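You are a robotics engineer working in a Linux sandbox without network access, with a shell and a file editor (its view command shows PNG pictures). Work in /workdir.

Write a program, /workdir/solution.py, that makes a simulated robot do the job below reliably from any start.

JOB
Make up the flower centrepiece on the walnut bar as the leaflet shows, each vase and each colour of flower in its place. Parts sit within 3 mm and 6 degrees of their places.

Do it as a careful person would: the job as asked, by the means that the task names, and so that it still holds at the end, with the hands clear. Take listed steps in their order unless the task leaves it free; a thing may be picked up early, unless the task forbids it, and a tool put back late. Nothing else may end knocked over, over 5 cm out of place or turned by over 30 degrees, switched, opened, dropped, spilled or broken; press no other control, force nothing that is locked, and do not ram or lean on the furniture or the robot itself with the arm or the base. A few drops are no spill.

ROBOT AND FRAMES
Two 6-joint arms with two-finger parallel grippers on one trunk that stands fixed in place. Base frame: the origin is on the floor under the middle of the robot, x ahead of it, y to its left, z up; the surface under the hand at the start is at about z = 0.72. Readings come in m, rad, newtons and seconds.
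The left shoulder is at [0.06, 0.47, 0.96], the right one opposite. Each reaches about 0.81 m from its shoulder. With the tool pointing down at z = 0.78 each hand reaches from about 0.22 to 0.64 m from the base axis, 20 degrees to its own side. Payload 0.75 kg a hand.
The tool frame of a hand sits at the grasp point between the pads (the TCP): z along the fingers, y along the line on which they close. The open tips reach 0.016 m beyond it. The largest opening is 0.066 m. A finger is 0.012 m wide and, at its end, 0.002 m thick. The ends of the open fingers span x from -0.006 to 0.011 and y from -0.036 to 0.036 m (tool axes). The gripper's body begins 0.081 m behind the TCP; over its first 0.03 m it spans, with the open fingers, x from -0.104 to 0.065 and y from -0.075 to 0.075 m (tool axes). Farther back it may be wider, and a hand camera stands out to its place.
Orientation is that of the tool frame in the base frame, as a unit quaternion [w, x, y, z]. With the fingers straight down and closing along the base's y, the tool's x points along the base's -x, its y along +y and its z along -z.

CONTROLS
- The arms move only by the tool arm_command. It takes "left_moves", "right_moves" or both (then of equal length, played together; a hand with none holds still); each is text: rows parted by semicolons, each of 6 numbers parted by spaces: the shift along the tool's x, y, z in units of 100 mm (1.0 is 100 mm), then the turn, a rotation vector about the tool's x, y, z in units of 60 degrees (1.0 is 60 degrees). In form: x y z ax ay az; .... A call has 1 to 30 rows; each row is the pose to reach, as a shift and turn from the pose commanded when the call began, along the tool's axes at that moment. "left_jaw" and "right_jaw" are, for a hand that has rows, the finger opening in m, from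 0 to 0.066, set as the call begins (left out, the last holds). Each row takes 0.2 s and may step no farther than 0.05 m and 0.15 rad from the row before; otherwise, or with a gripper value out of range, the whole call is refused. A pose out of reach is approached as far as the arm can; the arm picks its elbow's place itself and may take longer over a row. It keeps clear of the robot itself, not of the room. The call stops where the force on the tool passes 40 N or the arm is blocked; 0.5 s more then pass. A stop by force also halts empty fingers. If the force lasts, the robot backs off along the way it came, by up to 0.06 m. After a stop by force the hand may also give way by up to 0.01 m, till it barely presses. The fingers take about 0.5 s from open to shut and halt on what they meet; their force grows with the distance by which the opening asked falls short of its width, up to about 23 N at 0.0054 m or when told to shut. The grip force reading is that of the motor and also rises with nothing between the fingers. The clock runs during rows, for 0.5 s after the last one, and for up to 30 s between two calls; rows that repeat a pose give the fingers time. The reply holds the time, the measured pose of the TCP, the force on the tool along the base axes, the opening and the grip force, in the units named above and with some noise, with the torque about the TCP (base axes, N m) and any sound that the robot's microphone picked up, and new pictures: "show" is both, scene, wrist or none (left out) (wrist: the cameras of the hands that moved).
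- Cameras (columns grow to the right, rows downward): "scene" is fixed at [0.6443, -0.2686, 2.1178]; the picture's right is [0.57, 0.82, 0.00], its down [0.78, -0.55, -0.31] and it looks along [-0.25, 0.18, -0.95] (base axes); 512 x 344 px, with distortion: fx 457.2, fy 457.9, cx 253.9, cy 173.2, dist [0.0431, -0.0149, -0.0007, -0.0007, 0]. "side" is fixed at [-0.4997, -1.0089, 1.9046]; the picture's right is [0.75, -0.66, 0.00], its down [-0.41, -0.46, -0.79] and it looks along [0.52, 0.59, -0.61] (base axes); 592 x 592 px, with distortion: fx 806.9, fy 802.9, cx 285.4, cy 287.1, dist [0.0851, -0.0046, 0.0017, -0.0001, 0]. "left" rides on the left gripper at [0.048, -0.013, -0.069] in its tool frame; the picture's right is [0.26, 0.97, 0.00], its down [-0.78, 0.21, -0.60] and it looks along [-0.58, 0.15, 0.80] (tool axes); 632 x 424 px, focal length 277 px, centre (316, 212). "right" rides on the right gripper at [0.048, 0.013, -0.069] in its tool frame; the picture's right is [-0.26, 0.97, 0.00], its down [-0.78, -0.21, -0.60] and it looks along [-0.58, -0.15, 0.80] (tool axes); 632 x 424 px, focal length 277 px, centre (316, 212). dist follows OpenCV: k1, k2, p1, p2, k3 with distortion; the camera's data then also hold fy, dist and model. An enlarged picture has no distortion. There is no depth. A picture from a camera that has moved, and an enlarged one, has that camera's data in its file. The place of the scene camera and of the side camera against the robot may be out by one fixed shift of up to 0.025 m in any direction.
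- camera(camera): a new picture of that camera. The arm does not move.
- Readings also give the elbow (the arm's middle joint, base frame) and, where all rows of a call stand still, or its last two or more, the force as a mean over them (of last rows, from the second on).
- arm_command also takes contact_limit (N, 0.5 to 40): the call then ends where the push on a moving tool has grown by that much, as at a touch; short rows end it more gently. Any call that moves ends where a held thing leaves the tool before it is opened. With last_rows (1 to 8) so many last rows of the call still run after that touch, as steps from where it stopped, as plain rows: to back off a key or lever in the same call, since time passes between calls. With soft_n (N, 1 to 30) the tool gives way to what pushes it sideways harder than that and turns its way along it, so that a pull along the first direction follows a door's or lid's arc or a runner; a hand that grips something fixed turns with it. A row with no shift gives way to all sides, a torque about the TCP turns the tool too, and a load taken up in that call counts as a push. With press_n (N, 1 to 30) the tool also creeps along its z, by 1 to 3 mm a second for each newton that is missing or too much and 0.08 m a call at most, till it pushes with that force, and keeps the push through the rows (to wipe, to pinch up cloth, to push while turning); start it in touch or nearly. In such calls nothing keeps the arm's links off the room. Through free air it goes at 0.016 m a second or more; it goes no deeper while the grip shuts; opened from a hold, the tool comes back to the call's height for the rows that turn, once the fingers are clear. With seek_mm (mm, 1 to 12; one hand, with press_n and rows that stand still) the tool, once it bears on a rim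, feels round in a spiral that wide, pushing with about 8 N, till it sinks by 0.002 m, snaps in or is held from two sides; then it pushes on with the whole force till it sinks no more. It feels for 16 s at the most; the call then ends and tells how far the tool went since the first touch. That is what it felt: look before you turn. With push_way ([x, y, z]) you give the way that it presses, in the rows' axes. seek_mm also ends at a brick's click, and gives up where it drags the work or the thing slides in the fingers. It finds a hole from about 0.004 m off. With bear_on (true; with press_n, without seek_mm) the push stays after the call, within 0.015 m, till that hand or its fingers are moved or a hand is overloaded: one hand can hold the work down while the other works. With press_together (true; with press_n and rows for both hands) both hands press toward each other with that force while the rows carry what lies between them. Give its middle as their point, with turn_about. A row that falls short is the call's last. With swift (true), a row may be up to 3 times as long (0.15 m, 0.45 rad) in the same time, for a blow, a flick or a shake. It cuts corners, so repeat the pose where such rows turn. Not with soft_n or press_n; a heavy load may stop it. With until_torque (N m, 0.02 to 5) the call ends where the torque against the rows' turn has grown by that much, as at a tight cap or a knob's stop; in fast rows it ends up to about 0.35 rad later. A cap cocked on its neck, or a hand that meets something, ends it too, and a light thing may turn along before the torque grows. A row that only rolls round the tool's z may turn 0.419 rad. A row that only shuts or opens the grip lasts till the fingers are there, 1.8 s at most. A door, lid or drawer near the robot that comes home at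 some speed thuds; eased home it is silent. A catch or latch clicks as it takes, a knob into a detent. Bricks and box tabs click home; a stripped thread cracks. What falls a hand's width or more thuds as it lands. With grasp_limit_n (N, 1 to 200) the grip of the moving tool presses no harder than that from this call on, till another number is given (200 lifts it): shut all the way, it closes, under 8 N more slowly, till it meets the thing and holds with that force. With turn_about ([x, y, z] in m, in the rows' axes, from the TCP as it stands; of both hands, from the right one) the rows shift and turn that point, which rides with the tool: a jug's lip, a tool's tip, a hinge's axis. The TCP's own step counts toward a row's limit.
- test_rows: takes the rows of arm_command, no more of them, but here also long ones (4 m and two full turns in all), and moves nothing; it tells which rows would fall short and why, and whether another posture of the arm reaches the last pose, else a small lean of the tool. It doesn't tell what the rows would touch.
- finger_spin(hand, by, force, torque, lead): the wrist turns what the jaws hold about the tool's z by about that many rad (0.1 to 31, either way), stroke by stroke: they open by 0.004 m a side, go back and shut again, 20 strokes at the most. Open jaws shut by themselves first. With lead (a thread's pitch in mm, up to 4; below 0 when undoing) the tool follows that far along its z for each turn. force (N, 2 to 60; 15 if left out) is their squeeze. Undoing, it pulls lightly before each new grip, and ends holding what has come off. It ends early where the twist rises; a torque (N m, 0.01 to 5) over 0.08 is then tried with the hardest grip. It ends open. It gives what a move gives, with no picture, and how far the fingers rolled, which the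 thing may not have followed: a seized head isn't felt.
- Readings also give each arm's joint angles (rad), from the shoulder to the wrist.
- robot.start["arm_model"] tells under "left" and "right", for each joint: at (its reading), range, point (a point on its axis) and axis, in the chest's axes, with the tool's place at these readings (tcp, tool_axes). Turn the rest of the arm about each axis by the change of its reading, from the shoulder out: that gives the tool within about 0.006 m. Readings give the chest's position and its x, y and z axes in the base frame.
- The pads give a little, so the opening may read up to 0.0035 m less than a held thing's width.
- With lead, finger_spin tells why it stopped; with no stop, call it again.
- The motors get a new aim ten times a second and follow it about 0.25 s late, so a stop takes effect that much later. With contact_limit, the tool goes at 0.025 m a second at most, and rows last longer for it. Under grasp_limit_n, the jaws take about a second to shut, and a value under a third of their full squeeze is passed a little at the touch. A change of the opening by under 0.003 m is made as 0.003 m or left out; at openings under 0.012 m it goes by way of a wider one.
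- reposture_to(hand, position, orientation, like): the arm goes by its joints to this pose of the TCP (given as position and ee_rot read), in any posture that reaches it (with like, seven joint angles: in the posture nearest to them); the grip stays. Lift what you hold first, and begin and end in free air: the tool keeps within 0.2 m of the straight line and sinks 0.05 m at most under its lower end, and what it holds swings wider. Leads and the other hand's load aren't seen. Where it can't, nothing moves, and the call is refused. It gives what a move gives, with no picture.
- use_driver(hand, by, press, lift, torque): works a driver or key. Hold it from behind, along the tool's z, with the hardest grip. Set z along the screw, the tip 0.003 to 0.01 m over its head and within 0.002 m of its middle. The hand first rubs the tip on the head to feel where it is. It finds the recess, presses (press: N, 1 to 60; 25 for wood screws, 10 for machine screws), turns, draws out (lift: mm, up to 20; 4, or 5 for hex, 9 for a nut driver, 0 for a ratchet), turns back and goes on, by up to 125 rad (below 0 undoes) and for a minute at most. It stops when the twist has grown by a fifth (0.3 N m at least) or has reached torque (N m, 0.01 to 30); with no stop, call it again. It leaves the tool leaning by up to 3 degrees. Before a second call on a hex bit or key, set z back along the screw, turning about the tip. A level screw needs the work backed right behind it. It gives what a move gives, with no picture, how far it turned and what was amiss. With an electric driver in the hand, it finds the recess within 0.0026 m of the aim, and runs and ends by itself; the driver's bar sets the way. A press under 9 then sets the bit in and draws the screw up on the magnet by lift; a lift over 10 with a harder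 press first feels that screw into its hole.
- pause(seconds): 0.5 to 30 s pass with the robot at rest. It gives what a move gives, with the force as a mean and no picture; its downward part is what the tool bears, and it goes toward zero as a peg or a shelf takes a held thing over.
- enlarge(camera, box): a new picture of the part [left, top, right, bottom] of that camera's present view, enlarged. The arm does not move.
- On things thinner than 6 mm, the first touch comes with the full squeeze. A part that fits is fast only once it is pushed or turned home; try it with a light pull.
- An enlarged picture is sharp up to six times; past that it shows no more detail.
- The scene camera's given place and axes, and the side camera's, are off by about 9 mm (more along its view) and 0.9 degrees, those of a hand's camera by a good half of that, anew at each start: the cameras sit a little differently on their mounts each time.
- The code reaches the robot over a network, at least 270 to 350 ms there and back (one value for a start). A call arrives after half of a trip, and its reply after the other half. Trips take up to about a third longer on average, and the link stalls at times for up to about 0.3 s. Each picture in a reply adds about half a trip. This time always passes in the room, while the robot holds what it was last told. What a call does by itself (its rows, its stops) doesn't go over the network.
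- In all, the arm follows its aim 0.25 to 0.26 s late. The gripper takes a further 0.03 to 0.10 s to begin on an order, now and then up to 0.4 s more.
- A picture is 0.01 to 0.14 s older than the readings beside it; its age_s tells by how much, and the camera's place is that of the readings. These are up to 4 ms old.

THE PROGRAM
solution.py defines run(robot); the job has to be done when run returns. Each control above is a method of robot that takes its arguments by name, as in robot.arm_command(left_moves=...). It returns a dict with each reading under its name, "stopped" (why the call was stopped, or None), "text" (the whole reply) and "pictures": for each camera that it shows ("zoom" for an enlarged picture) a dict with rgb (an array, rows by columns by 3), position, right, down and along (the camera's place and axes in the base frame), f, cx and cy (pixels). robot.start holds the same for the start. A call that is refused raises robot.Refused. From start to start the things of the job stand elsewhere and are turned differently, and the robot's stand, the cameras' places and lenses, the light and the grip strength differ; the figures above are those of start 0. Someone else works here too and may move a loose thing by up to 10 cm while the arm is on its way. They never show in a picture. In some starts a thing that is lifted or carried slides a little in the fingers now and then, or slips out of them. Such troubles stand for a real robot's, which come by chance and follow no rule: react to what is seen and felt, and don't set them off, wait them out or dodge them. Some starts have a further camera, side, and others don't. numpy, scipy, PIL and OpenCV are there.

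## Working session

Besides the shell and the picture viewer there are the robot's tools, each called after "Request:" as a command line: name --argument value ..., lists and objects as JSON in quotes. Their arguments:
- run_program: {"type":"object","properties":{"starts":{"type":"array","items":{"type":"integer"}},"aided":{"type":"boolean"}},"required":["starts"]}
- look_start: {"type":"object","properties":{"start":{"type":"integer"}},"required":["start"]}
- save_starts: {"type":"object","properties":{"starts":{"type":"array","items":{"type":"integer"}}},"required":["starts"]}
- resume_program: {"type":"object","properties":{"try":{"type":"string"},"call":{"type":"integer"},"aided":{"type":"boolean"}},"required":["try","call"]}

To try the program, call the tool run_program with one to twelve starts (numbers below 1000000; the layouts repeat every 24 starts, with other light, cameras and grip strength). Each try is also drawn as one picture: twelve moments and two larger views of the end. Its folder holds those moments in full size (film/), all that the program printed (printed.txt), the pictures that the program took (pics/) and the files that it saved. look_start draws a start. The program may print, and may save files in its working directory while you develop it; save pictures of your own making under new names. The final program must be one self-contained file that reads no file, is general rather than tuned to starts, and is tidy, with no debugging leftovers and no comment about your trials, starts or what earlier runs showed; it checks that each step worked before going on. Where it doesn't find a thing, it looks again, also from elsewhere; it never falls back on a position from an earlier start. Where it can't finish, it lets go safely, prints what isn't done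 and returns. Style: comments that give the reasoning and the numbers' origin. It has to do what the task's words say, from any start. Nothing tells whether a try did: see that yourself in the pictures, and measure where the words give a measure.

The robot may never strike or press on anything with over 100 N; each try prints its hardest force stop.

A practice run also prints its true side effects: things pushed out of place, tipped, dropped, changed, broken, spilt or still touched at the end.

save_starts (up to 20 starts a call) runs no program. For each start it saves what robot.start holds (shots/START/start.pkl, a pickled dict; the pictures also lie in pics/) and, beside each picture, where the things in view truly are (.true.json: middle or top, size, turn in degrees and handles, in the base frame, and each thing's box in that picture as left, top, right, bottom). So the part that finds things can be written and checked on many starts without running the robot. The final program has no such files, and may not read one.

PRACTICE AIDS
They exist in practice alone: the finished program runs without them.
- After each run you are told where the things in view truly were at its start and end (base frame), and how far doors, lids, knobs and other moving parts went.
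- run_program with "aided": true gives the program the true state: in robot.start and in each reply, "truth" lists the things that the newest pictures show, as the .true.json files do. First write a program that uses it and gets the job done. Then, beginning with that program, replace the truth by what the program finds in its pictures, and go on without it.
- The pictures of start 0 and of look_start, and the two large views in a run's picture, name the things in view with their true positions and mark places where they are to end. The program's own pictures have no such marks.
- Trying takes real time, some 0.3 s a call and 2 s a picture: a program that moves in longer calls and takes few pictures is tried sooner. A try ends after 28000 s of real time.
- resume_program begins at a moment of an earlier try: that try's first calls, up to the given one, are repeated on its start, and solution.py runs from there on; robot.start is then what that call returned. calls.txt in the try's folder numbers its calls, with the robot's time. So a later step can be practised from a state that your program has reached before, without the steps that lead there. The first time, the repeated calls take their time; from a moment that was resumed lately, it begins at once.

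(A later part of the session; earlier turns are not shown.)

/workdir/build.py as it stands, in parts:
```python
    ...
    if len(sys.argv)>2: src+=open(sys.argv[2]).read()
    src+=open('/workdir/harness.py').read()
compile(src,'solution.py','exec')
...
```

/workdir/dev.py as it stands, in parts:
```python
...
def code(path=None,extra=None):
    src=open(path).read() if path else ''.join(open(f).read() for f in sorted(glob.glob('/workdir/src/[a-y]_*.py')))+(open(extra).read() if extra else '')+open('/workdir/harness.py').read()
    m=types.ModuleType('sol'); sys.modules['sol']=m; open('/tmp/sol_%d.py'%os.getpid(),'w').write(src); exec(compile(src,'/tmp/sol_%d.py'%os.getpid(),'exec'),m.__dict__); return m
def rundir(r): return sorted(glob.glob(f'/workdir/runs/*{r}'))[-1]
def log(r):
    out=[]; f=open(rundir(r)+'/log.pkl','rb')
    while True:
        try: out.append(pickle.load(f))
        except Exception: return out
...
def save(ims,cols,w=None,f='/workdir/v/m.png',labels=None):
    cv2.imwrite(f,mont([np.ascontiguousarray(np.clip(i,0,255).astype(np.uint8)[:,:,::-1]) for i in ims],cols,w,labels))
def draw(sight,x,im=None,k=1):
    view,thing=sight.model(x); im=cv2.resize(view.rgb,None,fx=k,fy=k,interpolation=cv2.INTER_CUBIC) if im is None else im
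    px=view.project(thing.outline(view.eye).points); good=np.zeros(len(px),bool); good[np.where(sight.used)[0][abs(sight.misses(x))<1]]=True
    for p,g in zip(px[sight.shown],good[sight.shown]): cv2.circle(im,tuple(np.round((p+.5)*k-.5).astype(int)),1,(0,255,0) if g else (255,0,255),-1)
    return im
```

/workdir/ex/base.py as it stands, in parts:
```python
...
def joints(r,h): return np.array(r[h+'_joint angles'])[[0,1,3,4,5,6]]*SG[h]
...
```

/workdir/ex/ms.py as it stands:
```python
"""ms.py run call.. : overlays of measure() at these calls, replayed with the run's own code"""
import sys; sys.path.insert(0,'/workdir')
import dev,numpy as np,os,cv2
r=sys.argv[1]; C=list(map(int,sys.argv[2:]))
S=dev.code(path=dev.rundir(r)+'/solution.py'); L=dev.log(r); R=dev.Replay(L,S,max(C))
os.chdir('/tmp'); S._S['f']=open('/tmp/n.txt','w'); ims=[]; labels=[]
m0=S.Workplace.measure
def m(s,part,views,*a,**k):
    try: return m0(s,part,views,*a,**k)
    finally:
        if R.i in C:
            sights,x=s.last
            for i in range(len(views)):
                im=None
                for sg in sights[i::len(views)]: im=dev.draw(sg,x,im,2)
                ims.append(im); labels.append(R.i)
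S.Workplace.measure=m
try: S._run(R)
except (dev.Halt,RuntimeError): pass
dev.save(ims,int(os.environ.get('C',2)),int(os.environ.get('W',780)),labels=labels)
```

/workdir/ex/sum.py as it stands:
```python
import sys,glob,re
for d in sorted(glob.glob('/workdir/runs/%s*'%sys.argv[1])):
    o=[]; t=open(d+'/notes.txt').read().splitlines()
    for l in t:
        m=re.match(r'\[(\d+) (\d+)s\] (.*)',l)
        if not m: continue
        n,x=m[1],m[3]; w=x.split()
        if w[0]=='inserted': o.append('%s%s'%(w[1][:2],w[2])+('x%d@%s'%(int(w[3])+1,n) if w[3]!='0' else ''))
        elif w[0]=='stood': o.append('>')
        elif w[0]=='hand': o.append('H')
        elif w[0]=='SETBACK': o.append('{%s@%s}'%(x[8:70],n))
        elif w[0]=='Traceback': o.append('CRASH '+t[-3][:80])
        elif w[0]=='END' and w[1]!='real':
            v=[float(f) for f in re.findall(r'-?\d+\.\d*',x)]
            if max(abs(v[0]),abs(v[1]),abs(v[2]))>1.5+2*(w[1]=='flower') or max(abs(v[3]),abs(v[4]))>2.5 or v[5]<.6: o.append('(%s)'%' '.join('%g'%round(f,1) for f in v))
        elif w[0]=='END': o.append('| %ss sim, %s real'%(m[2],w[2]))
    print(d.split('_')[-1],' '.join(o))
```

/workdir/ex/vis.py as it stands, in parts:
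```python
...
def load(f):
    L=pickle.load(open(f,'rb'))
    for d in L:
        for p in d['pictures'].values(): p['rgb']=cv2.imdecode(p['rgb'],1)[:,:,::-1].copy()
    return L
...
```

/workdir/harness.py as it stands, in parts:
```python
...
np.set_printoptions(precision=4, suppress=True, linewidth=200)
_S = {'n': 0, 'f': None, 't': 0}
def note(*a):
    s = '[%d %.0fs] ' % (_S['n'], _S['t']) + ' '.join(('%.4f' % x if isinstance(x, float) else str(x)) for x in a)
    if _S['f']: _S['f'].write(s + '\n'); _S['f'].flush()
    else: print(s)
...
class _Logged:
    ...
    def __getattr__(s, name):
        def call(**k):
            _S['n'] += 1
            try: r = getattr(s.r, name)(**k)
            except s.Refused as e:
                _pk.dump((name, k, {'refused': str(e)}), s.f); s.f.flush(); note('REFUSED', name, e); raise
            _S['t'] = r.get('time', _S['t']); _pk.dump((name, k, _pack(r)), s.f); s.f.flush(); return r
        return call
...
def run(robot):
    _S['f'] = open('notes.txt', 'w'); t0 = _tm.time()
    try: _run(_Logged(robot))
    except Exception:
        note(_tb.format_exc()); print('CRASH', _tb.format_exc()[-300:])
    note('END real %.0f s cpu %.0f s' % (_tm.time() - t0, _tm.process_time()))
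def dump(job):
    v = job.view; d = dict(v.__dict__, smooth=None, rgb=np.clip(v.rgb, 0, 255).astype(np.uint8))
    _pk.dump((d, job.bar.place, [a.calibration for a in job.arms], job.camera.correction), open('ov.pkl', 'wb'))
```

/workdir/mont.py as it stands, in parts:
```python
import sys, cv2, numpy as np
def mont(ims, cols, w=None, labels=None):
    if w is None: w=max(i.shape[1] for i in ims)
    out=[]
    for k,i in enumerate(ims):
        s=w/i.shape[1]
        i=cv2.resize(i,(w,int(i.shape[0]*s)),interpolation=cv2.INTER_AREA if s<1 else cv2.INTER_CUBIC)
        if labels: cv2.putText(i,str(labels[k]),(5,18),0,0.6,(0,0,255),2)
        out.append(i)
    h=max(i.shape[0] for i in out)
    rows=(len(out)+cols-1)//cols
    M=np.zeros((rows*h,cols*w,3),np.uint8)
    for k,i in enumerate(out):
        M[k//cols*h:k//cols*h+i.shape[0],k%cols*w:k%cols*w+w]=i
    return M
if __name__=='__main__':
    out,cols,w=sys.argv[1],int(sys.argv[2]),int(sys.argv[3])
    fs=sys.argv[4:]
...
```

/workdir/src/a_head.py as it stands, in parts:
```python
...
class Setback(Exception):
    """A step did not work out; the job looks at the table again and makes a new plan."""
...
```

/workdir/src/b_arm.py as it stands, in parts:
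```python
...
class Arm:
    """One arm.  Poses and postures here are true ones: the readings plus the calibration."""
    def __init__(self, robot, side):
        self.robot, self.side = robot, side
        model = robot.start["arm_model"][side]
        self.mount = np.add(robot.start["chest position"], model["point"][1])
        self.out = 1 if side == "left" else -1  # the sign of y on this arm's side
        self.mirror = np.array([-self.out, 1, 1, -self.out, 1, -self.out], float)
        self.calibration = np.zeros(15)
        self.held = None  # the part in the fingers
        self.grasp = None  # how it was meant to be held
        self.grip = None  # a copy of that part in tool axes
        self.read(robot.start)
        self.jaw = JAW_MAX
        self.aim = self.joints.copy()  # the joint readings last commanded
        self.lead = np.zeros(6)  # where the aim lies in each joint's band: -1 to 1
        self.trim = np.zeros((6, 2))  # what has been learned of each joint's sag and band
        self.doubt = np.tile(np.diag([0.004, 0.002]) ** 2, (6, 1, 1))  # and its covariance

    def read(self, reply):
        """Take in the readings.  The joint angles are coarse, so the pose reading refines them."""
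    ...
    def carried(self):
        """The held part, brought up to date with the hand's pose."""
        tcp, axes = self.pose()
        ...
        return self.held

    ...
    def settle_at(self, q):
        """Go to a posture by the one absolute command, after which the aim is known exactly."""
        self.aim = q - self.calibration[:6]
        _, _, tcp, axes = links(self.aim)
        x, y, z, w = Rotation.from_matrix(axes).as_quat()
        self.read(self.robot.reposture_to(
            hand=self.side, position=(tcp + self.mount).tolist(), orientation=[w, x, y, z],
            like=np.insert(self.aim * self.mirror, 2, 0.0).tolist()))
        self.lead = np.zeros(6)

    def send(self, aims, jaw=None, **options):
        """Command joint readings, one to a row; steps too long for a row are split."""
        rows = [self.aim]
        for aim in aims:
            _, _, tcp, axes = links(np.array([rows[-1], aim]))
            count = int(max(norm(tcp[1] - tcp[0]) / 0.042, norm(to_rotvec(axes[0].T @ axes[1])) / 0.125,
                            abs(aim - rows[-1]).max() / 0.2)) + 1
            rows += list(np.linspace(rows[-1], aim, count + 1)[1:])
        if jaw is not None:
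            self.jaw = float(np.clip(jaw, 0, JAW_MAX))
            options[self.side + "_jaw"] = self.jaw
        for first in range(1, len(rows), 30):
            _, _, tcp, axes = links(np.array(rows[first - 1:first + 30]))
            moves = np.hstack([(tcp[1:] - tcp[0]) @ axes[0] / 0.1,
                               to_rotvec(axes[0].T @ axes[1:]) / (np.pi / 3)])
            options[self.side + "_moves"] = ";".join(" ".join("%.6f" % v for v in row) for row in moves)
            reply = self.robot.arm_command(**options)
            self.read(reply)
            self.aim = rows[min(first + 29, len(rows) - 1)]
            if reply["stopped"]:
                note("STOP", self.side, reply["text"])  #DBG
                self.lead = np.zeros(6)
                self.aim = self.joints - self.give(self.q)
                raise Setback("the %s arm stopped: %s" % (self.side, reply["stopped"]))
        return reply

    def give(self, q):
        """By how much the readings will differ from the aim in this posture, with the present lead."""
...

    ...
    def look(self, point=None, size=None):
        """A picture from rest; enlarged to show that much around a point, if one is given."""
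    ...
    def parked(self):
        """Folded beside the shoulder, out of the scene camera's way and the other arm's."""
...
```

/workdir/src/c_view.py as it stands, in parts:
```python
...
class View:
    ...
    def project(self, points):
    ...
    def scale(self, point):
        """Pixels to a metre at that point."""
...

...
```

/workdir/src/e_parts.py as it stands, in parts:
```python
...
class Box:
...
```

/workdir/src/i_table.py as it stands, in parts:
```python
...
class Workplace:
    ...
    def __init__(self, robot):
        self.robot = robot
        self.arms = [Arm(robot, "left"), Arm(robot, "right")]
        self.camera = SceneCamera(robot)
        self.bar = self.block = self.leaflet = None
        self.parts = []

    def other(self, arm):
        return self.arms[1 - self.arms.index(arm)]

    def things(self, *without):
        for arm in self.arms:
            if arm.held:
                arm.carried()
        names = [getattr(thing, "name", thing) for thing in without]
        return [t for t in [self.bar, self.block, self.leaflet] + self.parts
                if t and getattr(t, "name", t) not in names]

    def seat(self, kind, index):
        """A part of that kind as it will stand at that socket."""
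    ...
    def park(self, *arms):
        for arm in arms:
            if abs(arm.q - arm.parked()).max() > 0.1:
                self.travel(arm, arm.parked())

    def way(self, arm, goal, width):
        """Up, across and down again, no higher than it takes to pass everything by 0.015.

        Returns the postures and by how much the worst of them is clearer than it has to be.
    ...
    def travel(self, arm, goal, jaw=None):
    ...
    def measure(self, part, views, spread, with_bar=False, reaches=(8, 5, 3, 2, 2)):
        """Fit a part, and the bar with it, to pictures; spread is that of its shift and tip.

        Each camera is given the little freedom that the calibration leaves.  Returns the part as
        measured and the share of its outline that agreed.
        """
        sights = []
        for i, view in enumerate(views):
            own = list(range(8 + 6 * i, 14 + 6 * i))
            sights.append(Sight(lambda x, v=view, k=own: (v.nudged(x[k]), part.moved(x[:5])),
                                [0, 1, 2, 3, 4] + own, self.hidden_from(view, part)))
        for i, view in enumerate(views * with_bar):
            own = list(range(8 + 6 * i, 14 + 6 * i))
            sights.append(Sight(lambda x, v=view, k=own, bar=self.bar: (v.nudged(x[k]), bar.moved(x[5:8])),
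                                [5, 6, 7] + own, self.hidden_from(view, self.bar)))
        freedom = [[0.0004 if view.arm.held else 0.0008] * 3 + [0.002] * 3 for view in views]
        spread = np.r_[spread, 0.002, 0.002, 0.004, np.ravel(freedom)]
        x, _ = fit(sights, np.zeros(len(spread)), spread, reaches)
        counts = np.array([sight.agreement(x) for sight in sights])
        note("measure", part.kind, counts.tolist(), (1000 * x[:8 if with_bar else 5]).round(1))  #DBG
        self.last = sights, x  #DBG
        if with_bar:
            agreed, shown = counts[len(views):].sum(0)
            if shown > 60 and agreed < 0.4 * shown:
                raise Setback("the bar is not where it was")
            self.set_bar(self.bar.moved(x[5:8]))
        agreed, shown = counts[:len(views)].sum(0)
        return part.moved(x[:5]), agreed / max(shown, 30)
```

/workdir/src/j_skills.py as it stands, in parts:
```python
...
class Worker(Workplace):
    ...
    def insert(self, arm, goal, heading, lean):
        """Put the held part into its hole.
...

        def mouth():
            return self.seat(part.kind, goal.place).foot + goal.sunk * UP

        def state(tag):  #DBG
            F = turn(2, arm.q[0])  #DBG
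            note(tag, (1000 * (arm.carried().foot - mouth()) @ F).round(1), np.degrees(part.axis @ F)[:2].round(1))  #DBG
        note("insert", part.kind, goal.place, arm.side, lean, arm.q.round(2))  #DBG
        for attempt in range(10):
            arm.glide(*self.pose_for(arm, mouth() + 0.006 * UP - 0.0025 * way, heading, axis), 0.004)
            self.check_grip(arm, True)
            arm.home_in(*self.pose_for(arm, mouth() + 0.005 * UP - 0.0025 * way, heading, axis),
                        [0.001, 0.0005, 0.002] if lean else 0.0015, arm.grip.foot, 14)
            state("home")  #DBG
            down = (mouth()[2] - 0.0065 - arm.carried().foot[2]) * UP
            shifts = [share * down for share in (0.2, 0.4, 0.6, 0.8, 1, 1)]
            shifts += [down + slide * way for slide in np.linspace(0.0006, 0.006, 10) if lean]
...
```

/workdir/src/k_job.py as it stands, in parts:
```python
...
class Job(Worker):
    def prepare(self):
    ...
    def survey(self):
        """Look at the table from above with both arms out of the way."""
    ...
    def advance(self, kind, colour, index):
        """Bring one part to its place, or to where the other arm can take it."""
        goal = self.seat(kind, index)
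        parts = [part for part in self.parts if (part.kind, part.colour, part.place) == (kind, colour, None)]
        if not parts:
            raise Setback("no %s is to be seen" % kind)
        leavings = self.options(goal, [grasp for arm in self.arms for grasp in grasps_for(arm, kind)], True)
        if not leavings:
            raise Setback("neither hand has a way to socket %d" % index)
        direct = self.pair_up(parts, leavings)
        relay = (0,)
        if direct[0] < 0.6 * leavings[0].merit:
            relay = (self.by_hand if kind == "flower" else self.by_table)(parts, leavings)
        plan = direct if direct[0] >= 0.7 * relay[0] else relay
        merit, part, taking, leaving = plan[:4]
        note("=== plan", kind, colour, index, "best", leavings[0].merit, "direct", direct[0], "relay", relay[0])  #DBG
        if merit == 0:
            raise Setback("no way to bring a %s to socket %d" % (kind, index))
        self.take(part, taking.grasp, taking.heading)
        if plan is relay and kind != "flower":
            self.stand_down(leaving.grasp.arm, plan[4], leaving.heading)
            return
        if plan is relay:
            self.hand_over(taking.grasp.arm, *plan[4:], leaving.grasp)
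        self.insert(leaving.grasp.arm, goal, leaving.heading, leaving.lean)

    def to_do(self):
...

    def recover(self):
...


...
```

View /workdir/v/m.png

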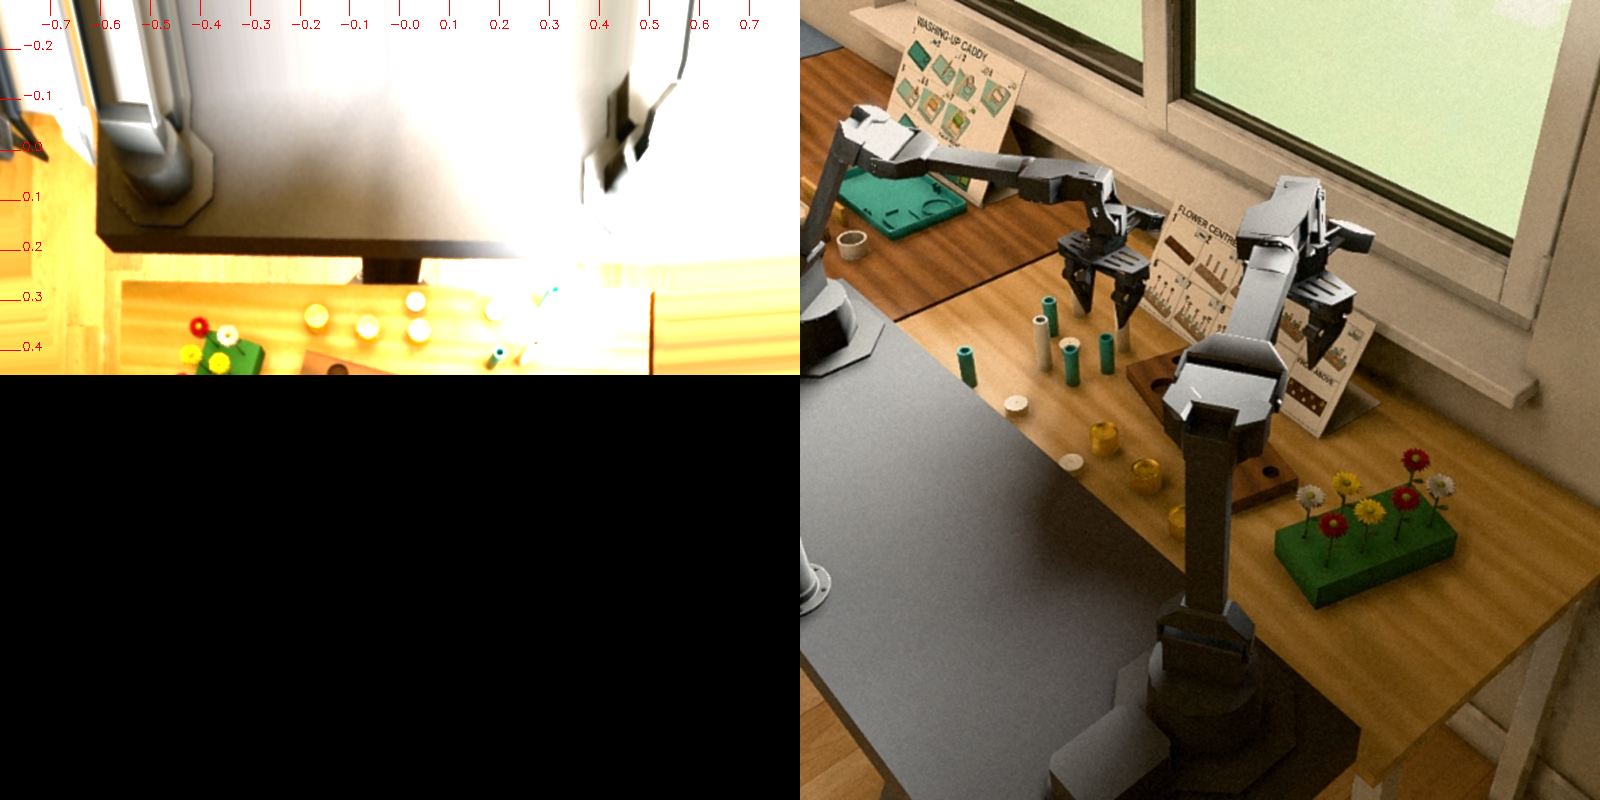

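```bash
cd /workdir && python3 - <<'E'
import re
def sub(f,a,b,n=1):
    s=open(f).read(); assert s.count(a)>=1,(f,a); open(f,'w').write(s.replace(a,b) if n==0 else s.replace(a,b,n))
sub('src/b_arm.py','''            if reply["stopped"]:
                note("STOP", self.side, reply["text"])  #DBG
                self.lead = np.zeros(6)
                self.aim = self.joints - self.give(self.q)
                raise Setback("the %s arm stopped: %s" % (self.side, reply["stopped"]))
''','''            if reply["stopped"] or "out of reach" in reply["text"]:
                note("STOP", self.side, reply["text"].splitlines()[-1])  #DBG
                # A stop makes the measured pose the commanded one; a row that fell short leaves
                # the aim where the arm was last able to go.
                self.lead, self.aim_known = np.zeros(6), False
                self.aim = self.joints - (0 if reply["stopped"] else self.give(self.q))
                raise Setback("the %s arm stopped: %s" % (self.side, reply["stopped"] or "out of reach"))
''')
sub('src/b_arm.py','''        self.aim = self.joints.copy()  # the joint readings last commanded
''','''        self.aim = self.joints.copy()  # the joint readings last commanded
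        self.aim_known = False
''')
sub('src/b_arm.py','''            like=np.insert(self.aim * self.mirror, 2, 0.0).tolist()))
        self.lead = np.zeros(6)
''','''            like=np.insert(self.aim * self.mirror, 2, 0.0).tolist()))
        self.lead, self.aim_known = np.zeros(6), True
''')
sub('src/i_table.py','''                self.travel(arm, arm.parked())

''','''                self.travel(arm, arm.parked())
            if not arm.aim_known:
                arm.settle_at(arm.parked())

''')
sub('src/i_table.py','''[self.bar, self.block, self.leaflet] + self.parts''','''[self.bar, self.block, self.leaflet] + self.parts + self.bounds''')
sub('src/i_table.py','''        self.parts = []

''','''        self.parts = []
        # The platform that the arms stand on, with the 0.02 that the robot keeps from it.
        self.bounds = [Box([-0.1, 0, 0.79], np.eye(3), [0.3, 0.62, 0.065])]

''')
sub('src/i_table.py','''        self.last = sights, x  #DBG
''','''        _S['last'] = sights, x  #DBG
''')
sub('src/i_table.py','''        sights = []
        for i, view in enumerate(views):
''','''        snap("measure", self, part, views, spread, with_bar, reaches)  #DBG
        sights = []
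        for i, view in enumerate(views):
''')
sub('src/k_job.py','''        goal = self.seat(kind, index)
''','''        snap("advance", self, kind, colour, index)  #DBG
        goal = self.seat(kind, index)
''')
s=open('harness.py').read()
s=s.replace("_S['t'] = r.get('time', _S['t']);","_S['pics'].update({id(p['rgb']): (_S['n'], c, p['rgb'].shape) for c, p in (r.get('pictures') or {}).items()})\n            _S['t'] = r.get('time', _S['t']);")
s=s.replace("_S = {'n': 0, 'f': None, 't': 0}","_S = {'n': 0, 'f': None, 't': 0, 'pics': {}, 'snaps': None}")
s=s.replace("_S['f'] = open('notes.txt', 'w');","_S['f'] = open('notes.txt', 'w'); _S['snaps'] = open('snaps.pkl', 'wb');")
s+='''import io as _io
class _Out(_pk.Pickler):
    def persistent_id(s, o):
        if isinstance(o, type) and globals().get(o.__name__) is o and o.__module__ not in ('builtins',) and not o.__module__.startswith(('scipy', 'numpy')): return ('cls', o.__name__)
        if isinstance(o, _Logged): return ('robot',)
        if isinstance(o, np.ndarray) and o.ndim == 3 and o.size > 50000:
            k = _S['pics'].get(id(o))
            return ('img',) + (k[:2] if k and o.dtype == np.uint8 else (None, None))
class _In(_pk.Unpickler):
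    robot = None; images = None
    def persistent_load(s, k):
        if k[0] == 'cls': return globals()[k[1]]
        if k[0] == 'robot': return s.robot
        return s.images(*k[1:]) if s.images and k[1] is not None else np.zeros((424, 632, 3), np.uint8)
def snap(tag, *a):
    if not _S['snaps']: return
    b = _io.BytesIO(); _Out(b).dump(a); _pk.dump((_S['n'], tag, b.getvalue()), _S['snaps']); _S['snaps'].flush()
def unsnap(b, robot=None, images=None):
    u = _In(_io.BytesIO(b)); u.robot, u.images = robot, images; return u.load()
'''
open('harness.py','w').write(s)
open('dev.py','a').write('''def snaps(r):
    out=[]; f=open(rundir(r)+'/snaps.pkl','rb')
    while True:
        try: out.append(pickle.load(f))
        except Exception: return out
def restore(S,L,b):
    a=S.unsnap(b,None,lambda n,c:cv2.imdecode(L[n][2]['pictures'][c]['rgb'],1))
    for x in a:
        for v in (x if isinstance(x,list) else [x]):
            if isinstance(v,S.View): v.smooth=cv2.GaussianBlur(v.rgb.astype(np.float32),(0,0),.7)
    return a
def sub(f,a,b,n=1):
    s=open('/workdir/'+f).read(); assert s.count(a)==n or n==0 and a in s,(f,s.count(a),a); open('/workdir/'+f,'w').write(s.replace(a,b))
''')
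open('ex/ms.py','w').write('''"""ms.py run call.. : overlays of measure() at these calls, redone with the present code (RAW=1: no overlay)"""
import sys; sys.path.insert(0,'/workdir')
import dev,numpy as np,os,cv2
r=sys.argv[1]; C=list(map(int,sys.argv[2:])); S=dev.code(); L=dev.log(r); ims=[]; labels=[]
for n,tag,b in dev.snaps(r):
    if tag=='measure' and n in C:
        job,part,views,*a=dev.restore(S,L,b)
        try: job.measure(part,views,*a)
        except S.Setback as e: print(e)
        sights,x=S._S['last']; Z=float(os.environ.get('Z',0))
        for i,v in enumerate(views):
            k=4 if Z else 2; im=cv2.resize(v.rgb,None,fx=k,fy=k,interpolation=cv2.INTER_CUBIC)
            if not os.environ.get('RAW'):
                for sg in sights[i::len(views)]: im=dev.draw(sg,x,im,k)
            if Z:
                c=v.project(part.foot+part.axis*part.height/2)*k; h=Z*v.scale(part.foot)*k/2
                im=cv2.warpAffine(im,np.array([[1,0,1.3*h-c[0]],[0,1,h-c[1]]])*300/h,(780,600),flags=cv2.INTER_AREA)
            ims.append(im[::-1,::-1] if v.axes[2,1]>0 else im); labels.append(n)
dev.save(ims,int(os.environ.get('C',2)),int(os.environ.get('W',780)),labels=labels)
''')
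E
cat > ex/t8.py <<'E'


_follow = Arm.follow
def run(robot):
    job = Job(robot)
    job.prepare()
    dump(job)
    def follow(arm, path, free=True, **k):
        r = _follow(arm, path, free, **k)
        if not free and arm.held and arm.held.kind == "tealight" and len(path) > 12:
            part = arm.carried()
            views = [arm.look(), job.other(arm).look(part.foot, 0.09)]
            job.measure(part, views, [0.002] * 3 + [0.03] * 2, False)
        return r
    Arm.follow = follow
    for step in [("cup", None, 7), ("cup", None, 8), ("tealight", None, 7), ("tealight", None, 8)]:
        for _ in range(3):
            if step in job.to_do():
                try:
                    job.advance(*step)
                except Setback as e:
                    note("SETBACK", e)
                    job.recover()
                job.survey()
E
sed -i 's/for attempt in range(10):/for attempt in range(4):/' src/j_skills.py; python3 build.py dev ex/t8.py
```

```text
1785 lines
```

Request:
run_program --starts '[7,2,8]'

```text
start 7: the program ran to its end; ended at 601 s after 282 calls; force stops 0; side effects: centre light1 is still touched; picture: runs/018_start7/film.png
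truly, at the start (base frame, m): walnut bar middle [0.585, -0.029, 0.735], turned -101.0 degrees; short bud vase middle [0.668, 0.313, 0.757], turned -114.0 degrees; chrysanthemum middle [0.507, -0.327, 0.795], turned -119.0 degrees; tall bud vase middle [0.747, 0.308, 0.772], turned -116.0 degrees; chrysanthemum middle [0.529, -0.405, 0.795], turned -119.0 degrees; short bud vase middle [0.553, 0.38, 0.757], turned -107.0 degrees; chrysanthemum middle [0.457, -0.299, 0.795], turned -119.0 degrees; tall bud vase middle [0.53, 0.272, 0.772], turned -88.0 degrees; chrysanthemum middle [0.429, -0.35, 0.795], turned -119.0 degrees; short bud vase middle [0.634, 0.244, 0.757], turned -94.0 degrees; chrysanthemum middle [0.579, -0.432, 0.795], turned -119.0 degrees; tall bud vase middle [0.632, 0.197, 0.772], turned -113.0 degrees; chrysanthemum middle [0.607, -0.381, 0.795], turned -119.0 degrees; short bud vase middle [0.5, 0.205, 0.757], turned -84.0 degrees; chrysanthemum middle [0.479, -0.378, 0.795], turned -119.0 degrees; candle cup middle [0.426, 0.015, 0.737], turned -84.0 degrees
truly, at the end (base frame, m): walnut bar middle [0.589, -0.029, 0.735], turned -101.0 degrees; short bud vase middle [0.668, 0.313, 0.757], turned -114.0 degrees; chrysanthemum middle [0.507, -0.327, 0.795], turned -119.0 degrees; tall bud vase middle [0.747, 0.308, 0.772], turned -116.0 degrees; chrysanthemum middle [0.529, -0.405, 0.795], turned -119.0 degrees; short bud vase middle [0.553, 0.38, 0.757], turned -107.0 degrees; chrysanthemum middle [0.457, -0.299, 0.795], turned -119.0 degrees; tall bud vase middle [0.53, 0.272, 0.772], turned -88.0 degrees; chrysanthemum middle [0.429, -0.35, 0.795], turned -119.0 degrees; short bud vase middle [0.634, 0.244, 0.757], turned -94.0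 degrees; chrysanthemum middle [0.579, -0.432, 0.795], turned -119.0 degrees; tall bud vase middle [0.632, 0.197, 0.772], turned -113.0 degrees; chrysanthemum middle [0.607, -0.381, 0.795], turned -119.0 degrees; short bud vase middle [0.5, 0.205, 0.757], turned -84.0 degrees; chrysanthemum middle [0.479, -0.378, 0.795], turned -119.0 degrees; candle cup middle [0.426, 0.015, 0.737], turned -84.0 degrees
CRASH back (most recent call last):
  File "solution.py", line 1760, in run
    try: _run(_Logged(robot))
         ~~~~^^^^^^^^^^^^^^^^
  File "solution.py", line 1730, in run
    job.recover()
    ~~~~~~~~~~~^^
  File "solution.py", line 1690, in recover
    raise RuntimeError("held")
RuntimeError: held

start 2: the program ran to its end; ended at 546 s after 245 calls; force stops 0; side effects: none; picture: runs/018_start2/film.png
truly, at the start (base frame, m): walnut bar middle [0.47, -0.028, 0.735], turned -104.0 degrees; short bud vase middle [0.439, 0.357, 0.757], turned -109.0 degrees; chrysanthemum middle [0.44, -0.341, 0.795], turned -106.0 degrees; tall bud vase middle [0.513, 0.37, 0.772], turned -66.0 degrees; chrysanthemum middle [0.479, -0.412, 0.795], turned -106.0 degrees; short bud vase middle [0.247, 0.331, 0.757], turned -79.0 degrees; chrysanthemum middle [0.385, -0.326, 0.795], turned -106.0 degrees; tall bud vase middle [0.371, 0.284, 0.772], turned -115.0 degrees; chrysanthemum middle [0.369, -0.381, 0.795], turned -106.0 degrees; short bud vase middle [0.382, 0.218, 0.757], turned -65.0 degrees; chrysanthemum middle [0.534, -0.428, 0.795], turned -106.0 degrees; tall bud vase middle [0.507, 0.235, 0.772], turned -60.0 degrees; chrysanthemum middle [0.549, -0.372, 0.795], turned -106.0 degrees; short bud vase middle [0.448, 0.204, 0.757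], turned -105.0 degrees; chrysanthemum middle [0.424, -0.397, 0.795], turned -106.0 degrees; candle cup middle [0.322, 0.054, 0.737], turned -76.0 degrees
truly, at the end (base frame, m): walnut bar middle [0.471, -0.027, 0.735], turned -105.0 degrees; short bud vase middle [0.439, 0.357, 0.757], turned -109.0 degrees; chrysanthemum middle [0.44, -0.341, 0.795], turned -106.0 degrees; tall bud vase middle [0.513, 0.37, 0.772], turned -66.0 degrees; chrysanthemum middle [0.479, -0.412, 0.795], turned -106.0 degrees; short bud vase middle [0.247, 0.331, 0.757], turned -79.0 degrees; chrysanthemum middle [0.385, -0.326, 0.795], turned -106.0 degrees; tall bud vase middle [0.371, 0.284, 0.772], turned -115.0 degrees; chrysanthemum middle [0.369, -0.381, 0.795], turned -106.0 degrees; short bud vase middle [0.382, 0.218, 0.757], turned -65.0 degrees; chrysanthemum middle [0.534, -0.428, 0.795], turned -106.0 degrees; tall bud vase middle [0.507, 0.235, 0.772], turned -60.0 degrees; chrysanthemum middle [0.549, -0.372, 0.795], turned -106.0 degrees; short bud vase middle [0.448, 0.204, 0.757], turned -105.0 degrees; chrysanthemum middle [0.424, -0.397, 0.795], turned -106.0 degrees; candle cup middle [0.473, 0.079, 0.749], turned -43.0 degrees

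start 8: the program ran to its end; ended at 552 s after 238 calls; force stops 0; side effects: none; picture: runs/018_start8/film.png
truly, at the start (base frame, m): walnut bar middle [0.488, -0.03, 0.735], turned -102.0 degrees; short bud vase middle [0.463, 0.37, 0.757], turned -74.0 degrees; chrysanthemum middle [0.43, -0.302, 0.795], turned -86.0 degrees; tall bud vase middle [0.584, 0.334, 0.772], turned -65.0 degrees; chrysanthemum middle [0.491, -0.356, 0.795], turned -86.0 degrees; short bud vase middle [0.447, 0.309, 0.757], turned -80.0 degrees; chrysanthemum middle [0.373, -0.305, 0.795], turned -86.0 degrees; tall bud vase middle [0.379, 0.208, 0.772], turned -127.0 degrees; chrysanthemum middle [0.377, -0.363, 0.795], turned -86.0 degrees; short bud vase middle [0.45, 0.262, 0.757], turned -112.0 degrees; chrysanthemum middle [0.548, -0.353, 0.795], turned -86.0 degrees; tall bud vase middle [0.548, 0.205, 0.772], turned -97.0 degrees; chrysanthemum middle [0.544, -0.295, 0.795], turned -86.0 degrees; short bud vase middle [0.462, 0.203, 0.757], turned -103.0 degrees; chrysanthemum middle [0.434, -0.36, 0.795], turned -86.0 degrees; candle cup middle [0.301, 0.007, 0.737], turned -119.0 degrees
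truly, at the end (base frame, m): walnut bar middle [0.489, -0.03, 0.735], turned -103.0 degrees; short bud vase middle [0.463, 0.37, 0.757], turned -74.0 degrees; chrysanthemum middle [0.43, -0.302, 0.795], turned -86.0 degrees; tall bud vase middle [0.584, 0.334, 0.772], turned -65.0 degrees; chrysanthemum middle [0.491, -0.356, 0.795], turned -86.0 degrees; short bud vase middle [0.447, 0.309, 0.757], turned -80.0 degrees; chrysanthemum middle [0.373, -0.305, 0.795], turned -86.0 degrees; tall bud vase middle [0.379, 0.208, 0.772], turned -127.0 degrees; chrysanthemum middle [0.377, -0.363, 0.795], turned -86.0 degrees; short bud vase middle [0.45, 0.262, 0.757], turned -112.0 degrees; chrysanthemum middle [0.548, -0.353, 0.795], turned -86.0 degrees; tall bud vase middle [0.548, 0.205, 0.772], turned -97.0 degrees; chrysanthemum middle [0.544, -0.295, 0.795], turned -86.0 degrees; short bud vase middle [0.462, 0.203, 0.757], turned -103.0 degrees; chrysanthemum middle [0.434, -0.36, 0.795], turned -86.0 degrees; candle cup middle [0.486, 0.077, 0.749], turned -58.0 degrees
```

```bash
cd /workdir && python3 ex/sum.py 018; awk '/plan tealight None 8/{f=1} f' runs/018_start7/notes.txt | grep -v " way " | cut -c1-150 | head -32
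```

```text
start2 cu7 cu8x2@139 te7 te8x2@235 | 544s sim, 358 real
start7 cu7 (1 0.6 -0.5 -2.9 -1.4 0.7) cu8 (2.1 0 -0.7 -3.7 -0.6 0.6) te7x3@204 {the tealight would not go in@282} CRASH RuntimeError: held | 601s sim, 395 real
start8 cu7 cu8 te7x2@189 te8 | 550s sim, 360 real
[214 469s] === plan tealight None 8 best 0.3244 direct 0.2628 relay 0
[214 469s] watch left 0.5706 0.1700 [-178.   56.]
[217 483s] measure tealight [[33, 57]] [-0.8 -0.5 -0.3 -0.1 -0.1]
[217 483s] locate [-1.8 -3.5 -0.3] 0.5789
[217 483s] take tealight left [46. 56.] 0.0130 0.8974
[220 496s] measure tealight [[45, 57]] [-1.7 -2.5  0.7 -0.1 -0.1]
[220 496s] locate [4.3 7.5 0.7] 0.7895
[224 504s] shut [0.2 0.8 2. ] 0.0363
[227 513s] watch right 0.2100 0.2100 [13.3655 28.    ]
[232 526s] measure tealight [[26, 39], [13, 37], [143, 150], [178, 184]] [ -1.2   0.5   1.3 -78.9  39.   -0.1   0.1   1.1]
[232 526s] measure tealight [[32, 38], [17, 27], [142, 149], [177, 183]] [  0.1   0.4  -0.7 -23.9   2.8  -0.    0.    0. ]
[232 526s] insert tealight 8 left 0.0700 [-0.82  1.05  0.88  0.37  0.54 -0.51]
[236 533s] measure tealight [[31, 39], [18, 28], [143, 150], [157, 163]] [  0.8  -0.1  -0.1 -12.   -2.2   0.   -0.3  -0. ]
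[238 536s] home [-2.3  0.3  4.8] [4.3 0.2]
[242 543s] measure tealight [[30, 39], [15, 27]] [-0.6  0.2  0.5 17.5 -8.7]
[242 543s] slid [5.4 0.  1.4] [ 3.4 -0. ]
[247 550s] measure tealight [[31, 39], [19, 28], [125, 125], [172, 179]] [ 0.1  0.3 -0.3 -7.1 -4.4  0.9 -0.6  1.1]
[249 552s] home [-3.4 -0.4  4.3] [4.  0.1]
[253 559s] measure tealight [[38, 40], [15, 22]] [-1.3  0.3  1.  43.3 10.9]
[253 559s] slid [3.7 0.1 0.8] [ 3.3 -0.1]
[258 566s] measure tealight [[30, 40], [20, 30], [127, 128], [174, 181]] [  0.1  -0.2   0.1  13.4 -12.4  -0.1   0.1  -0.3]
[265 574s] home [-2.8  0.4  5.7] [4.5 0.2]
[269 581s] measure tealight [[35, 39], [16, 26]] [-1.2  0.4  0.6 27.5  6.1]
[269 581s] slid [ 4.1 -0.3  0.9] [4.  0.2]
[274 587s] measure tealight [[29, 39], [21, 29], [118, 119], [174, 180]] [-0.2 -0.  -0.   3.5  6.   0.  -0.1  0.2]
[277 592s] home [-2.3 -0.1  4.5] [4.  0.5]
[281 598s] measure tealight [[30, 39], [15, 28]] [-0.6  0.   0.5  9.6 -4. ]
[281 598s] slid [ 4.8 -0.1  0.8] [3.3 0.1]
[282 601s] SETBACK the tealight would not go in
[282 601s] Traceback (most recent call last):
  File "solution.py", line 1727, in run
    job.advance(*step)
```

```bash
cd /workdir && Z=0.07 RAW=1 python3 ex/ms.py 018_start7 220 236 242 && cp v/m.png v/m0.png && Z=0.07 python3 ex/ms.py 018_start7 220 236 242
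```

```text
[0 0s] measure tealight [[45, 57]] [-1.7 -2.5  0.7 -0.1 -0.1]
[0 0s] measure tealight [[31, 39], [18, 28], [143, 150], [157, 163]] [  0.8  -0.1  -0.1 -12.   -2.2   0.   -0.3  -0. ]
[0 0s] measure tealight [[30, 39], [15, 27]] [-0.6  0.2  0.5 17.5 -8.7]
[0 0s] measure tealight [[45, 57]] [-1.7 -2.5  0.7 -0.1 -0.1]
[0 0s] measure tealight [[31, 39], [18, 28], [143, 150], [157, 163]] [  0.8  -0.1  -0.1 -12.   -2.2   0.   -0.3  -0. ]
[0 0s] measure tealight [[30, 39], [15, 27]] [-0.6  0.2  0.5 17.5 -8.7]
```

View /workdir/v/m.png

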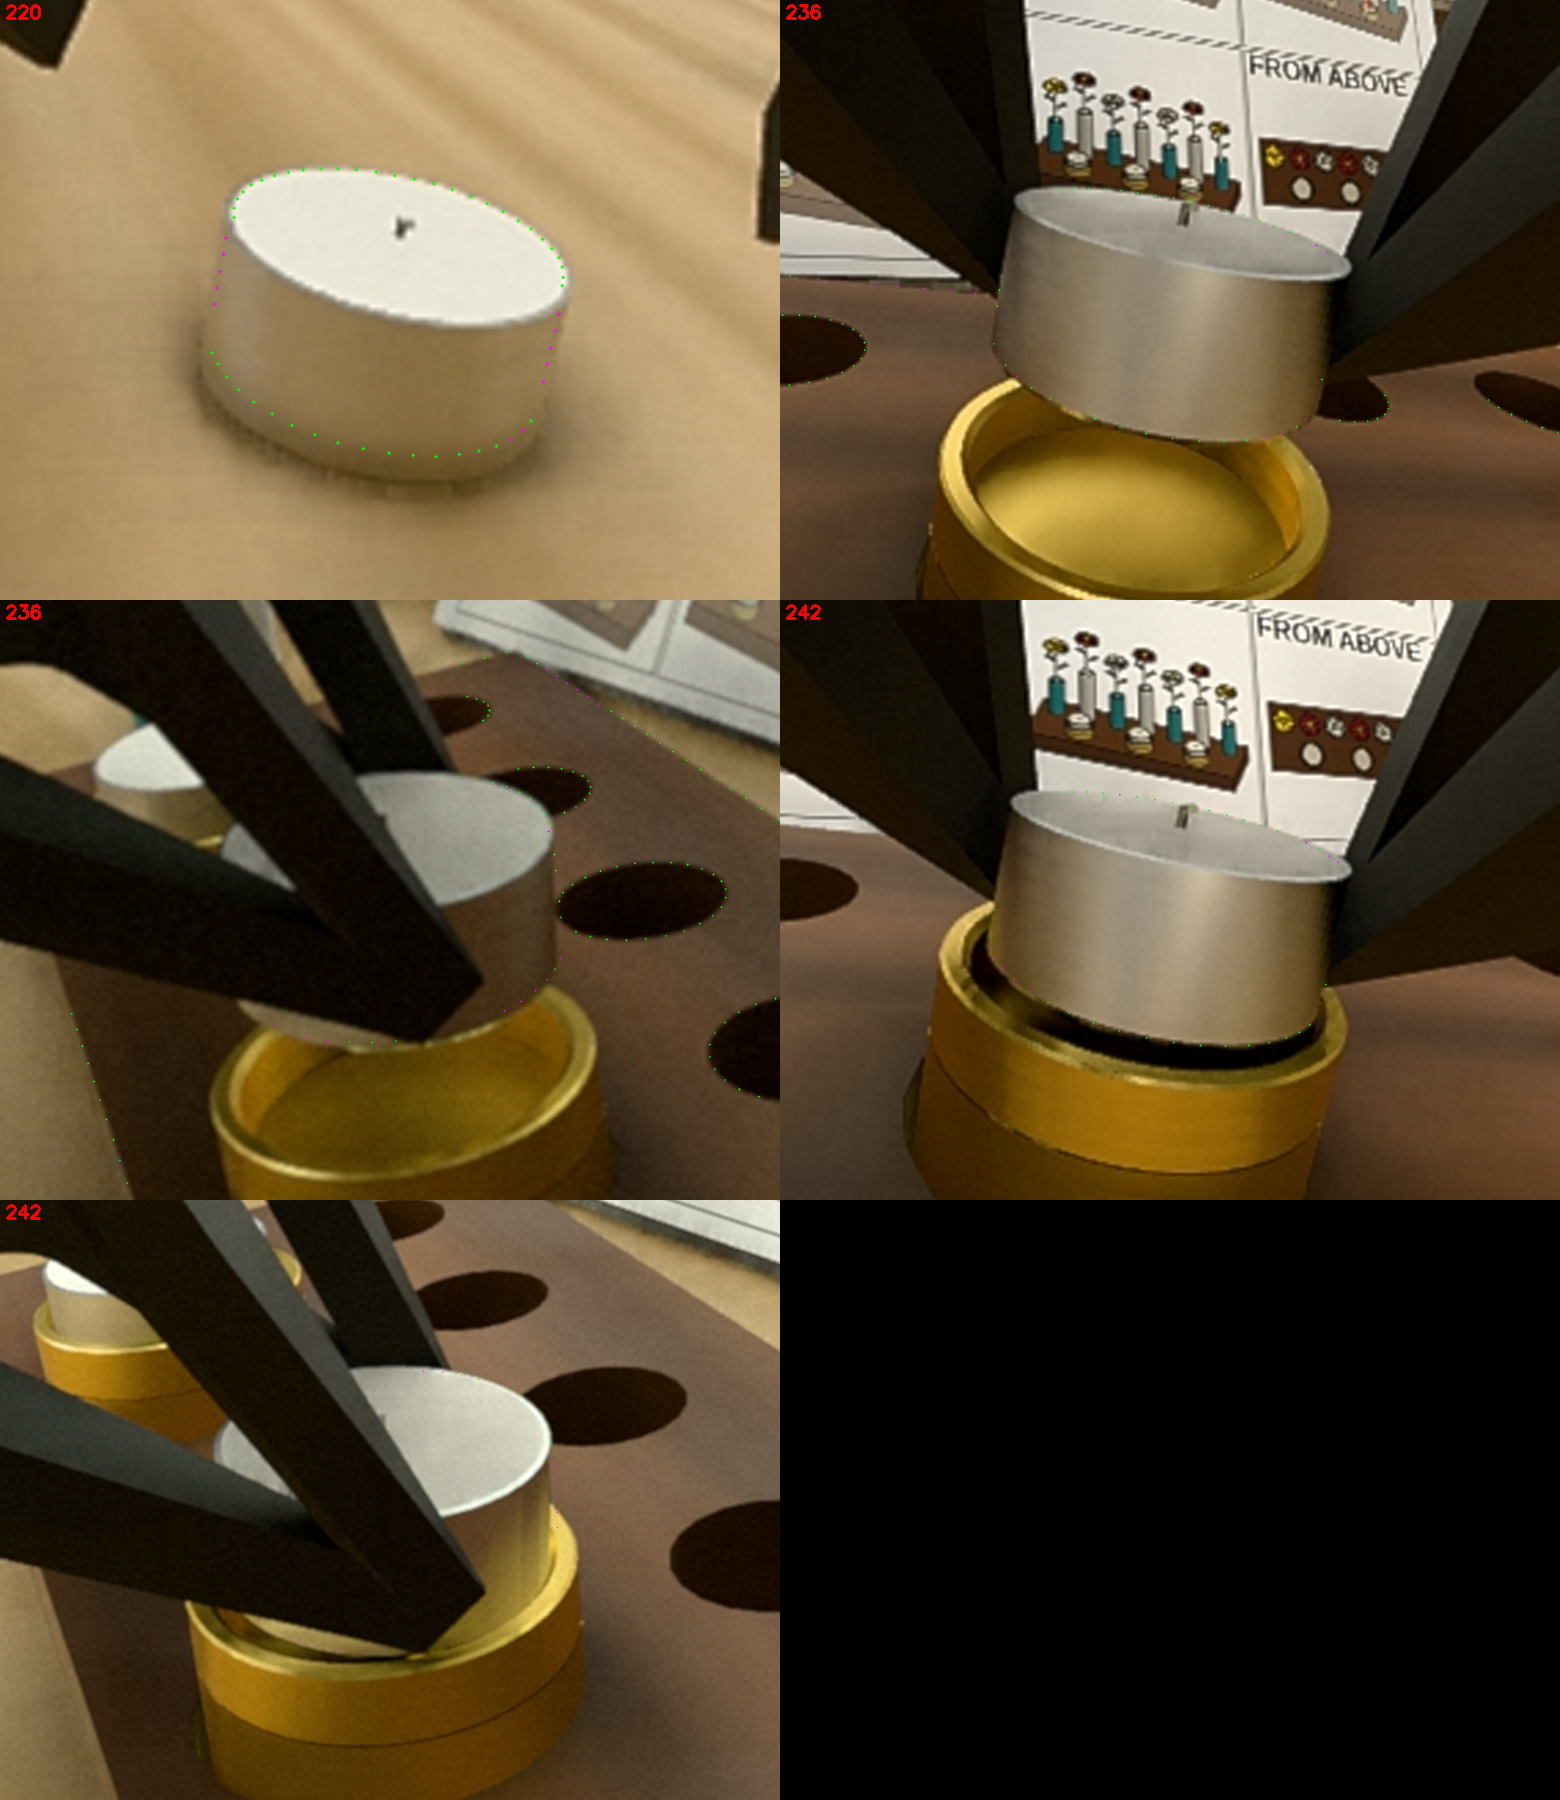

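```bash
cd /workdir && grep "measure cup" runs/018_start7/notes.txt | cut -c1-130 | head -7; sed -i 's/,1,(0,255,0) if g else (255,0,255),-1)/,max(1,k\/\/2),(0,255,0) if g else (255,0,255),-1)/' dev.py; Z=0.08 C=3 W=600 python3 ex/ms.py 018_start7 $(grep "measure cup" runs/018_start7/notes.txt | sed -n '1p;2p;3p;6p' | sed 's/^\[\([0-9]*\) .*/\1/')
```

```text
[57 139s] measure cup [[100, 144]] [ 2.2 -0.2 -0.8 -0.   0.2]
[59 144s] measure cup [[112, 144]] [ 1.  -1.1 -0.3 -0.6  0.5]
[71 172s] measure cup [[51, 73], [30, 63], [131, 140], [155, 160]] [  0.6  -0.2   1.2  42.8 -34.1  -0.4   0.2  -1.2]
[71 172s] measure cup [[57, 73], [34, 63], [133, 142], [155, 160]] [  0.6  -0.3   0.2  65.4 -75.   -0.   -0.   -0.2]
[75 181s] measure cup [[48, 69], [30, 61], [108, 111], [143, 149]] [ -0.    0.3   0.1  16.4 -11.8   0.1   0.2   0.5]
[75 181s] measure cup [[46, 72], [51, 63], [110, 112], [142, 148]] [ -0.9   1.3   0.1  33.9 -50.8   0.   -0.1   0.3]
[87 203s] measure cup [[28, 42], [28, 50], [80, 95], [115, 133]] [  0.4  -0.   -1.  -29.4 -25.5   0.7  -0.3  -3.3]
[0 0s] measure cup [[100, 144]] [ 2.2 -0.2 -0.8 -0.   0.2]
[0 0s] measure cup [[112, 144]] [ 1.  -1.1 -0.3 -0.6  0.5]
[0 0s] measure cup [[51, 73], [30, 63], [131, 140], [155, 160]] [  0.6  -0.2   1.2  42.8 -34.1  -0.4   0.2  -1.2]
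[0 0s] measure cup [[57, 73], [34, 63], [133, 142], [155, 160]] [  0.6  -0.3   0.2  65.4 -75.   -0.   -0.   -0.2]
[0 0s] measure cup [[48, 69], [30, 61], [108, 111], [143, 149]] [ -0.    0.3   0.1  16.4 -11.8   0.1   0.2   0.5]
[0 0s] measure cup [[46, 72], [51, 63], [110, 112], [142, 148]] [ -0.9   1.3   0.1  33.9 -50.8   0.   -0.1   0.3]
```

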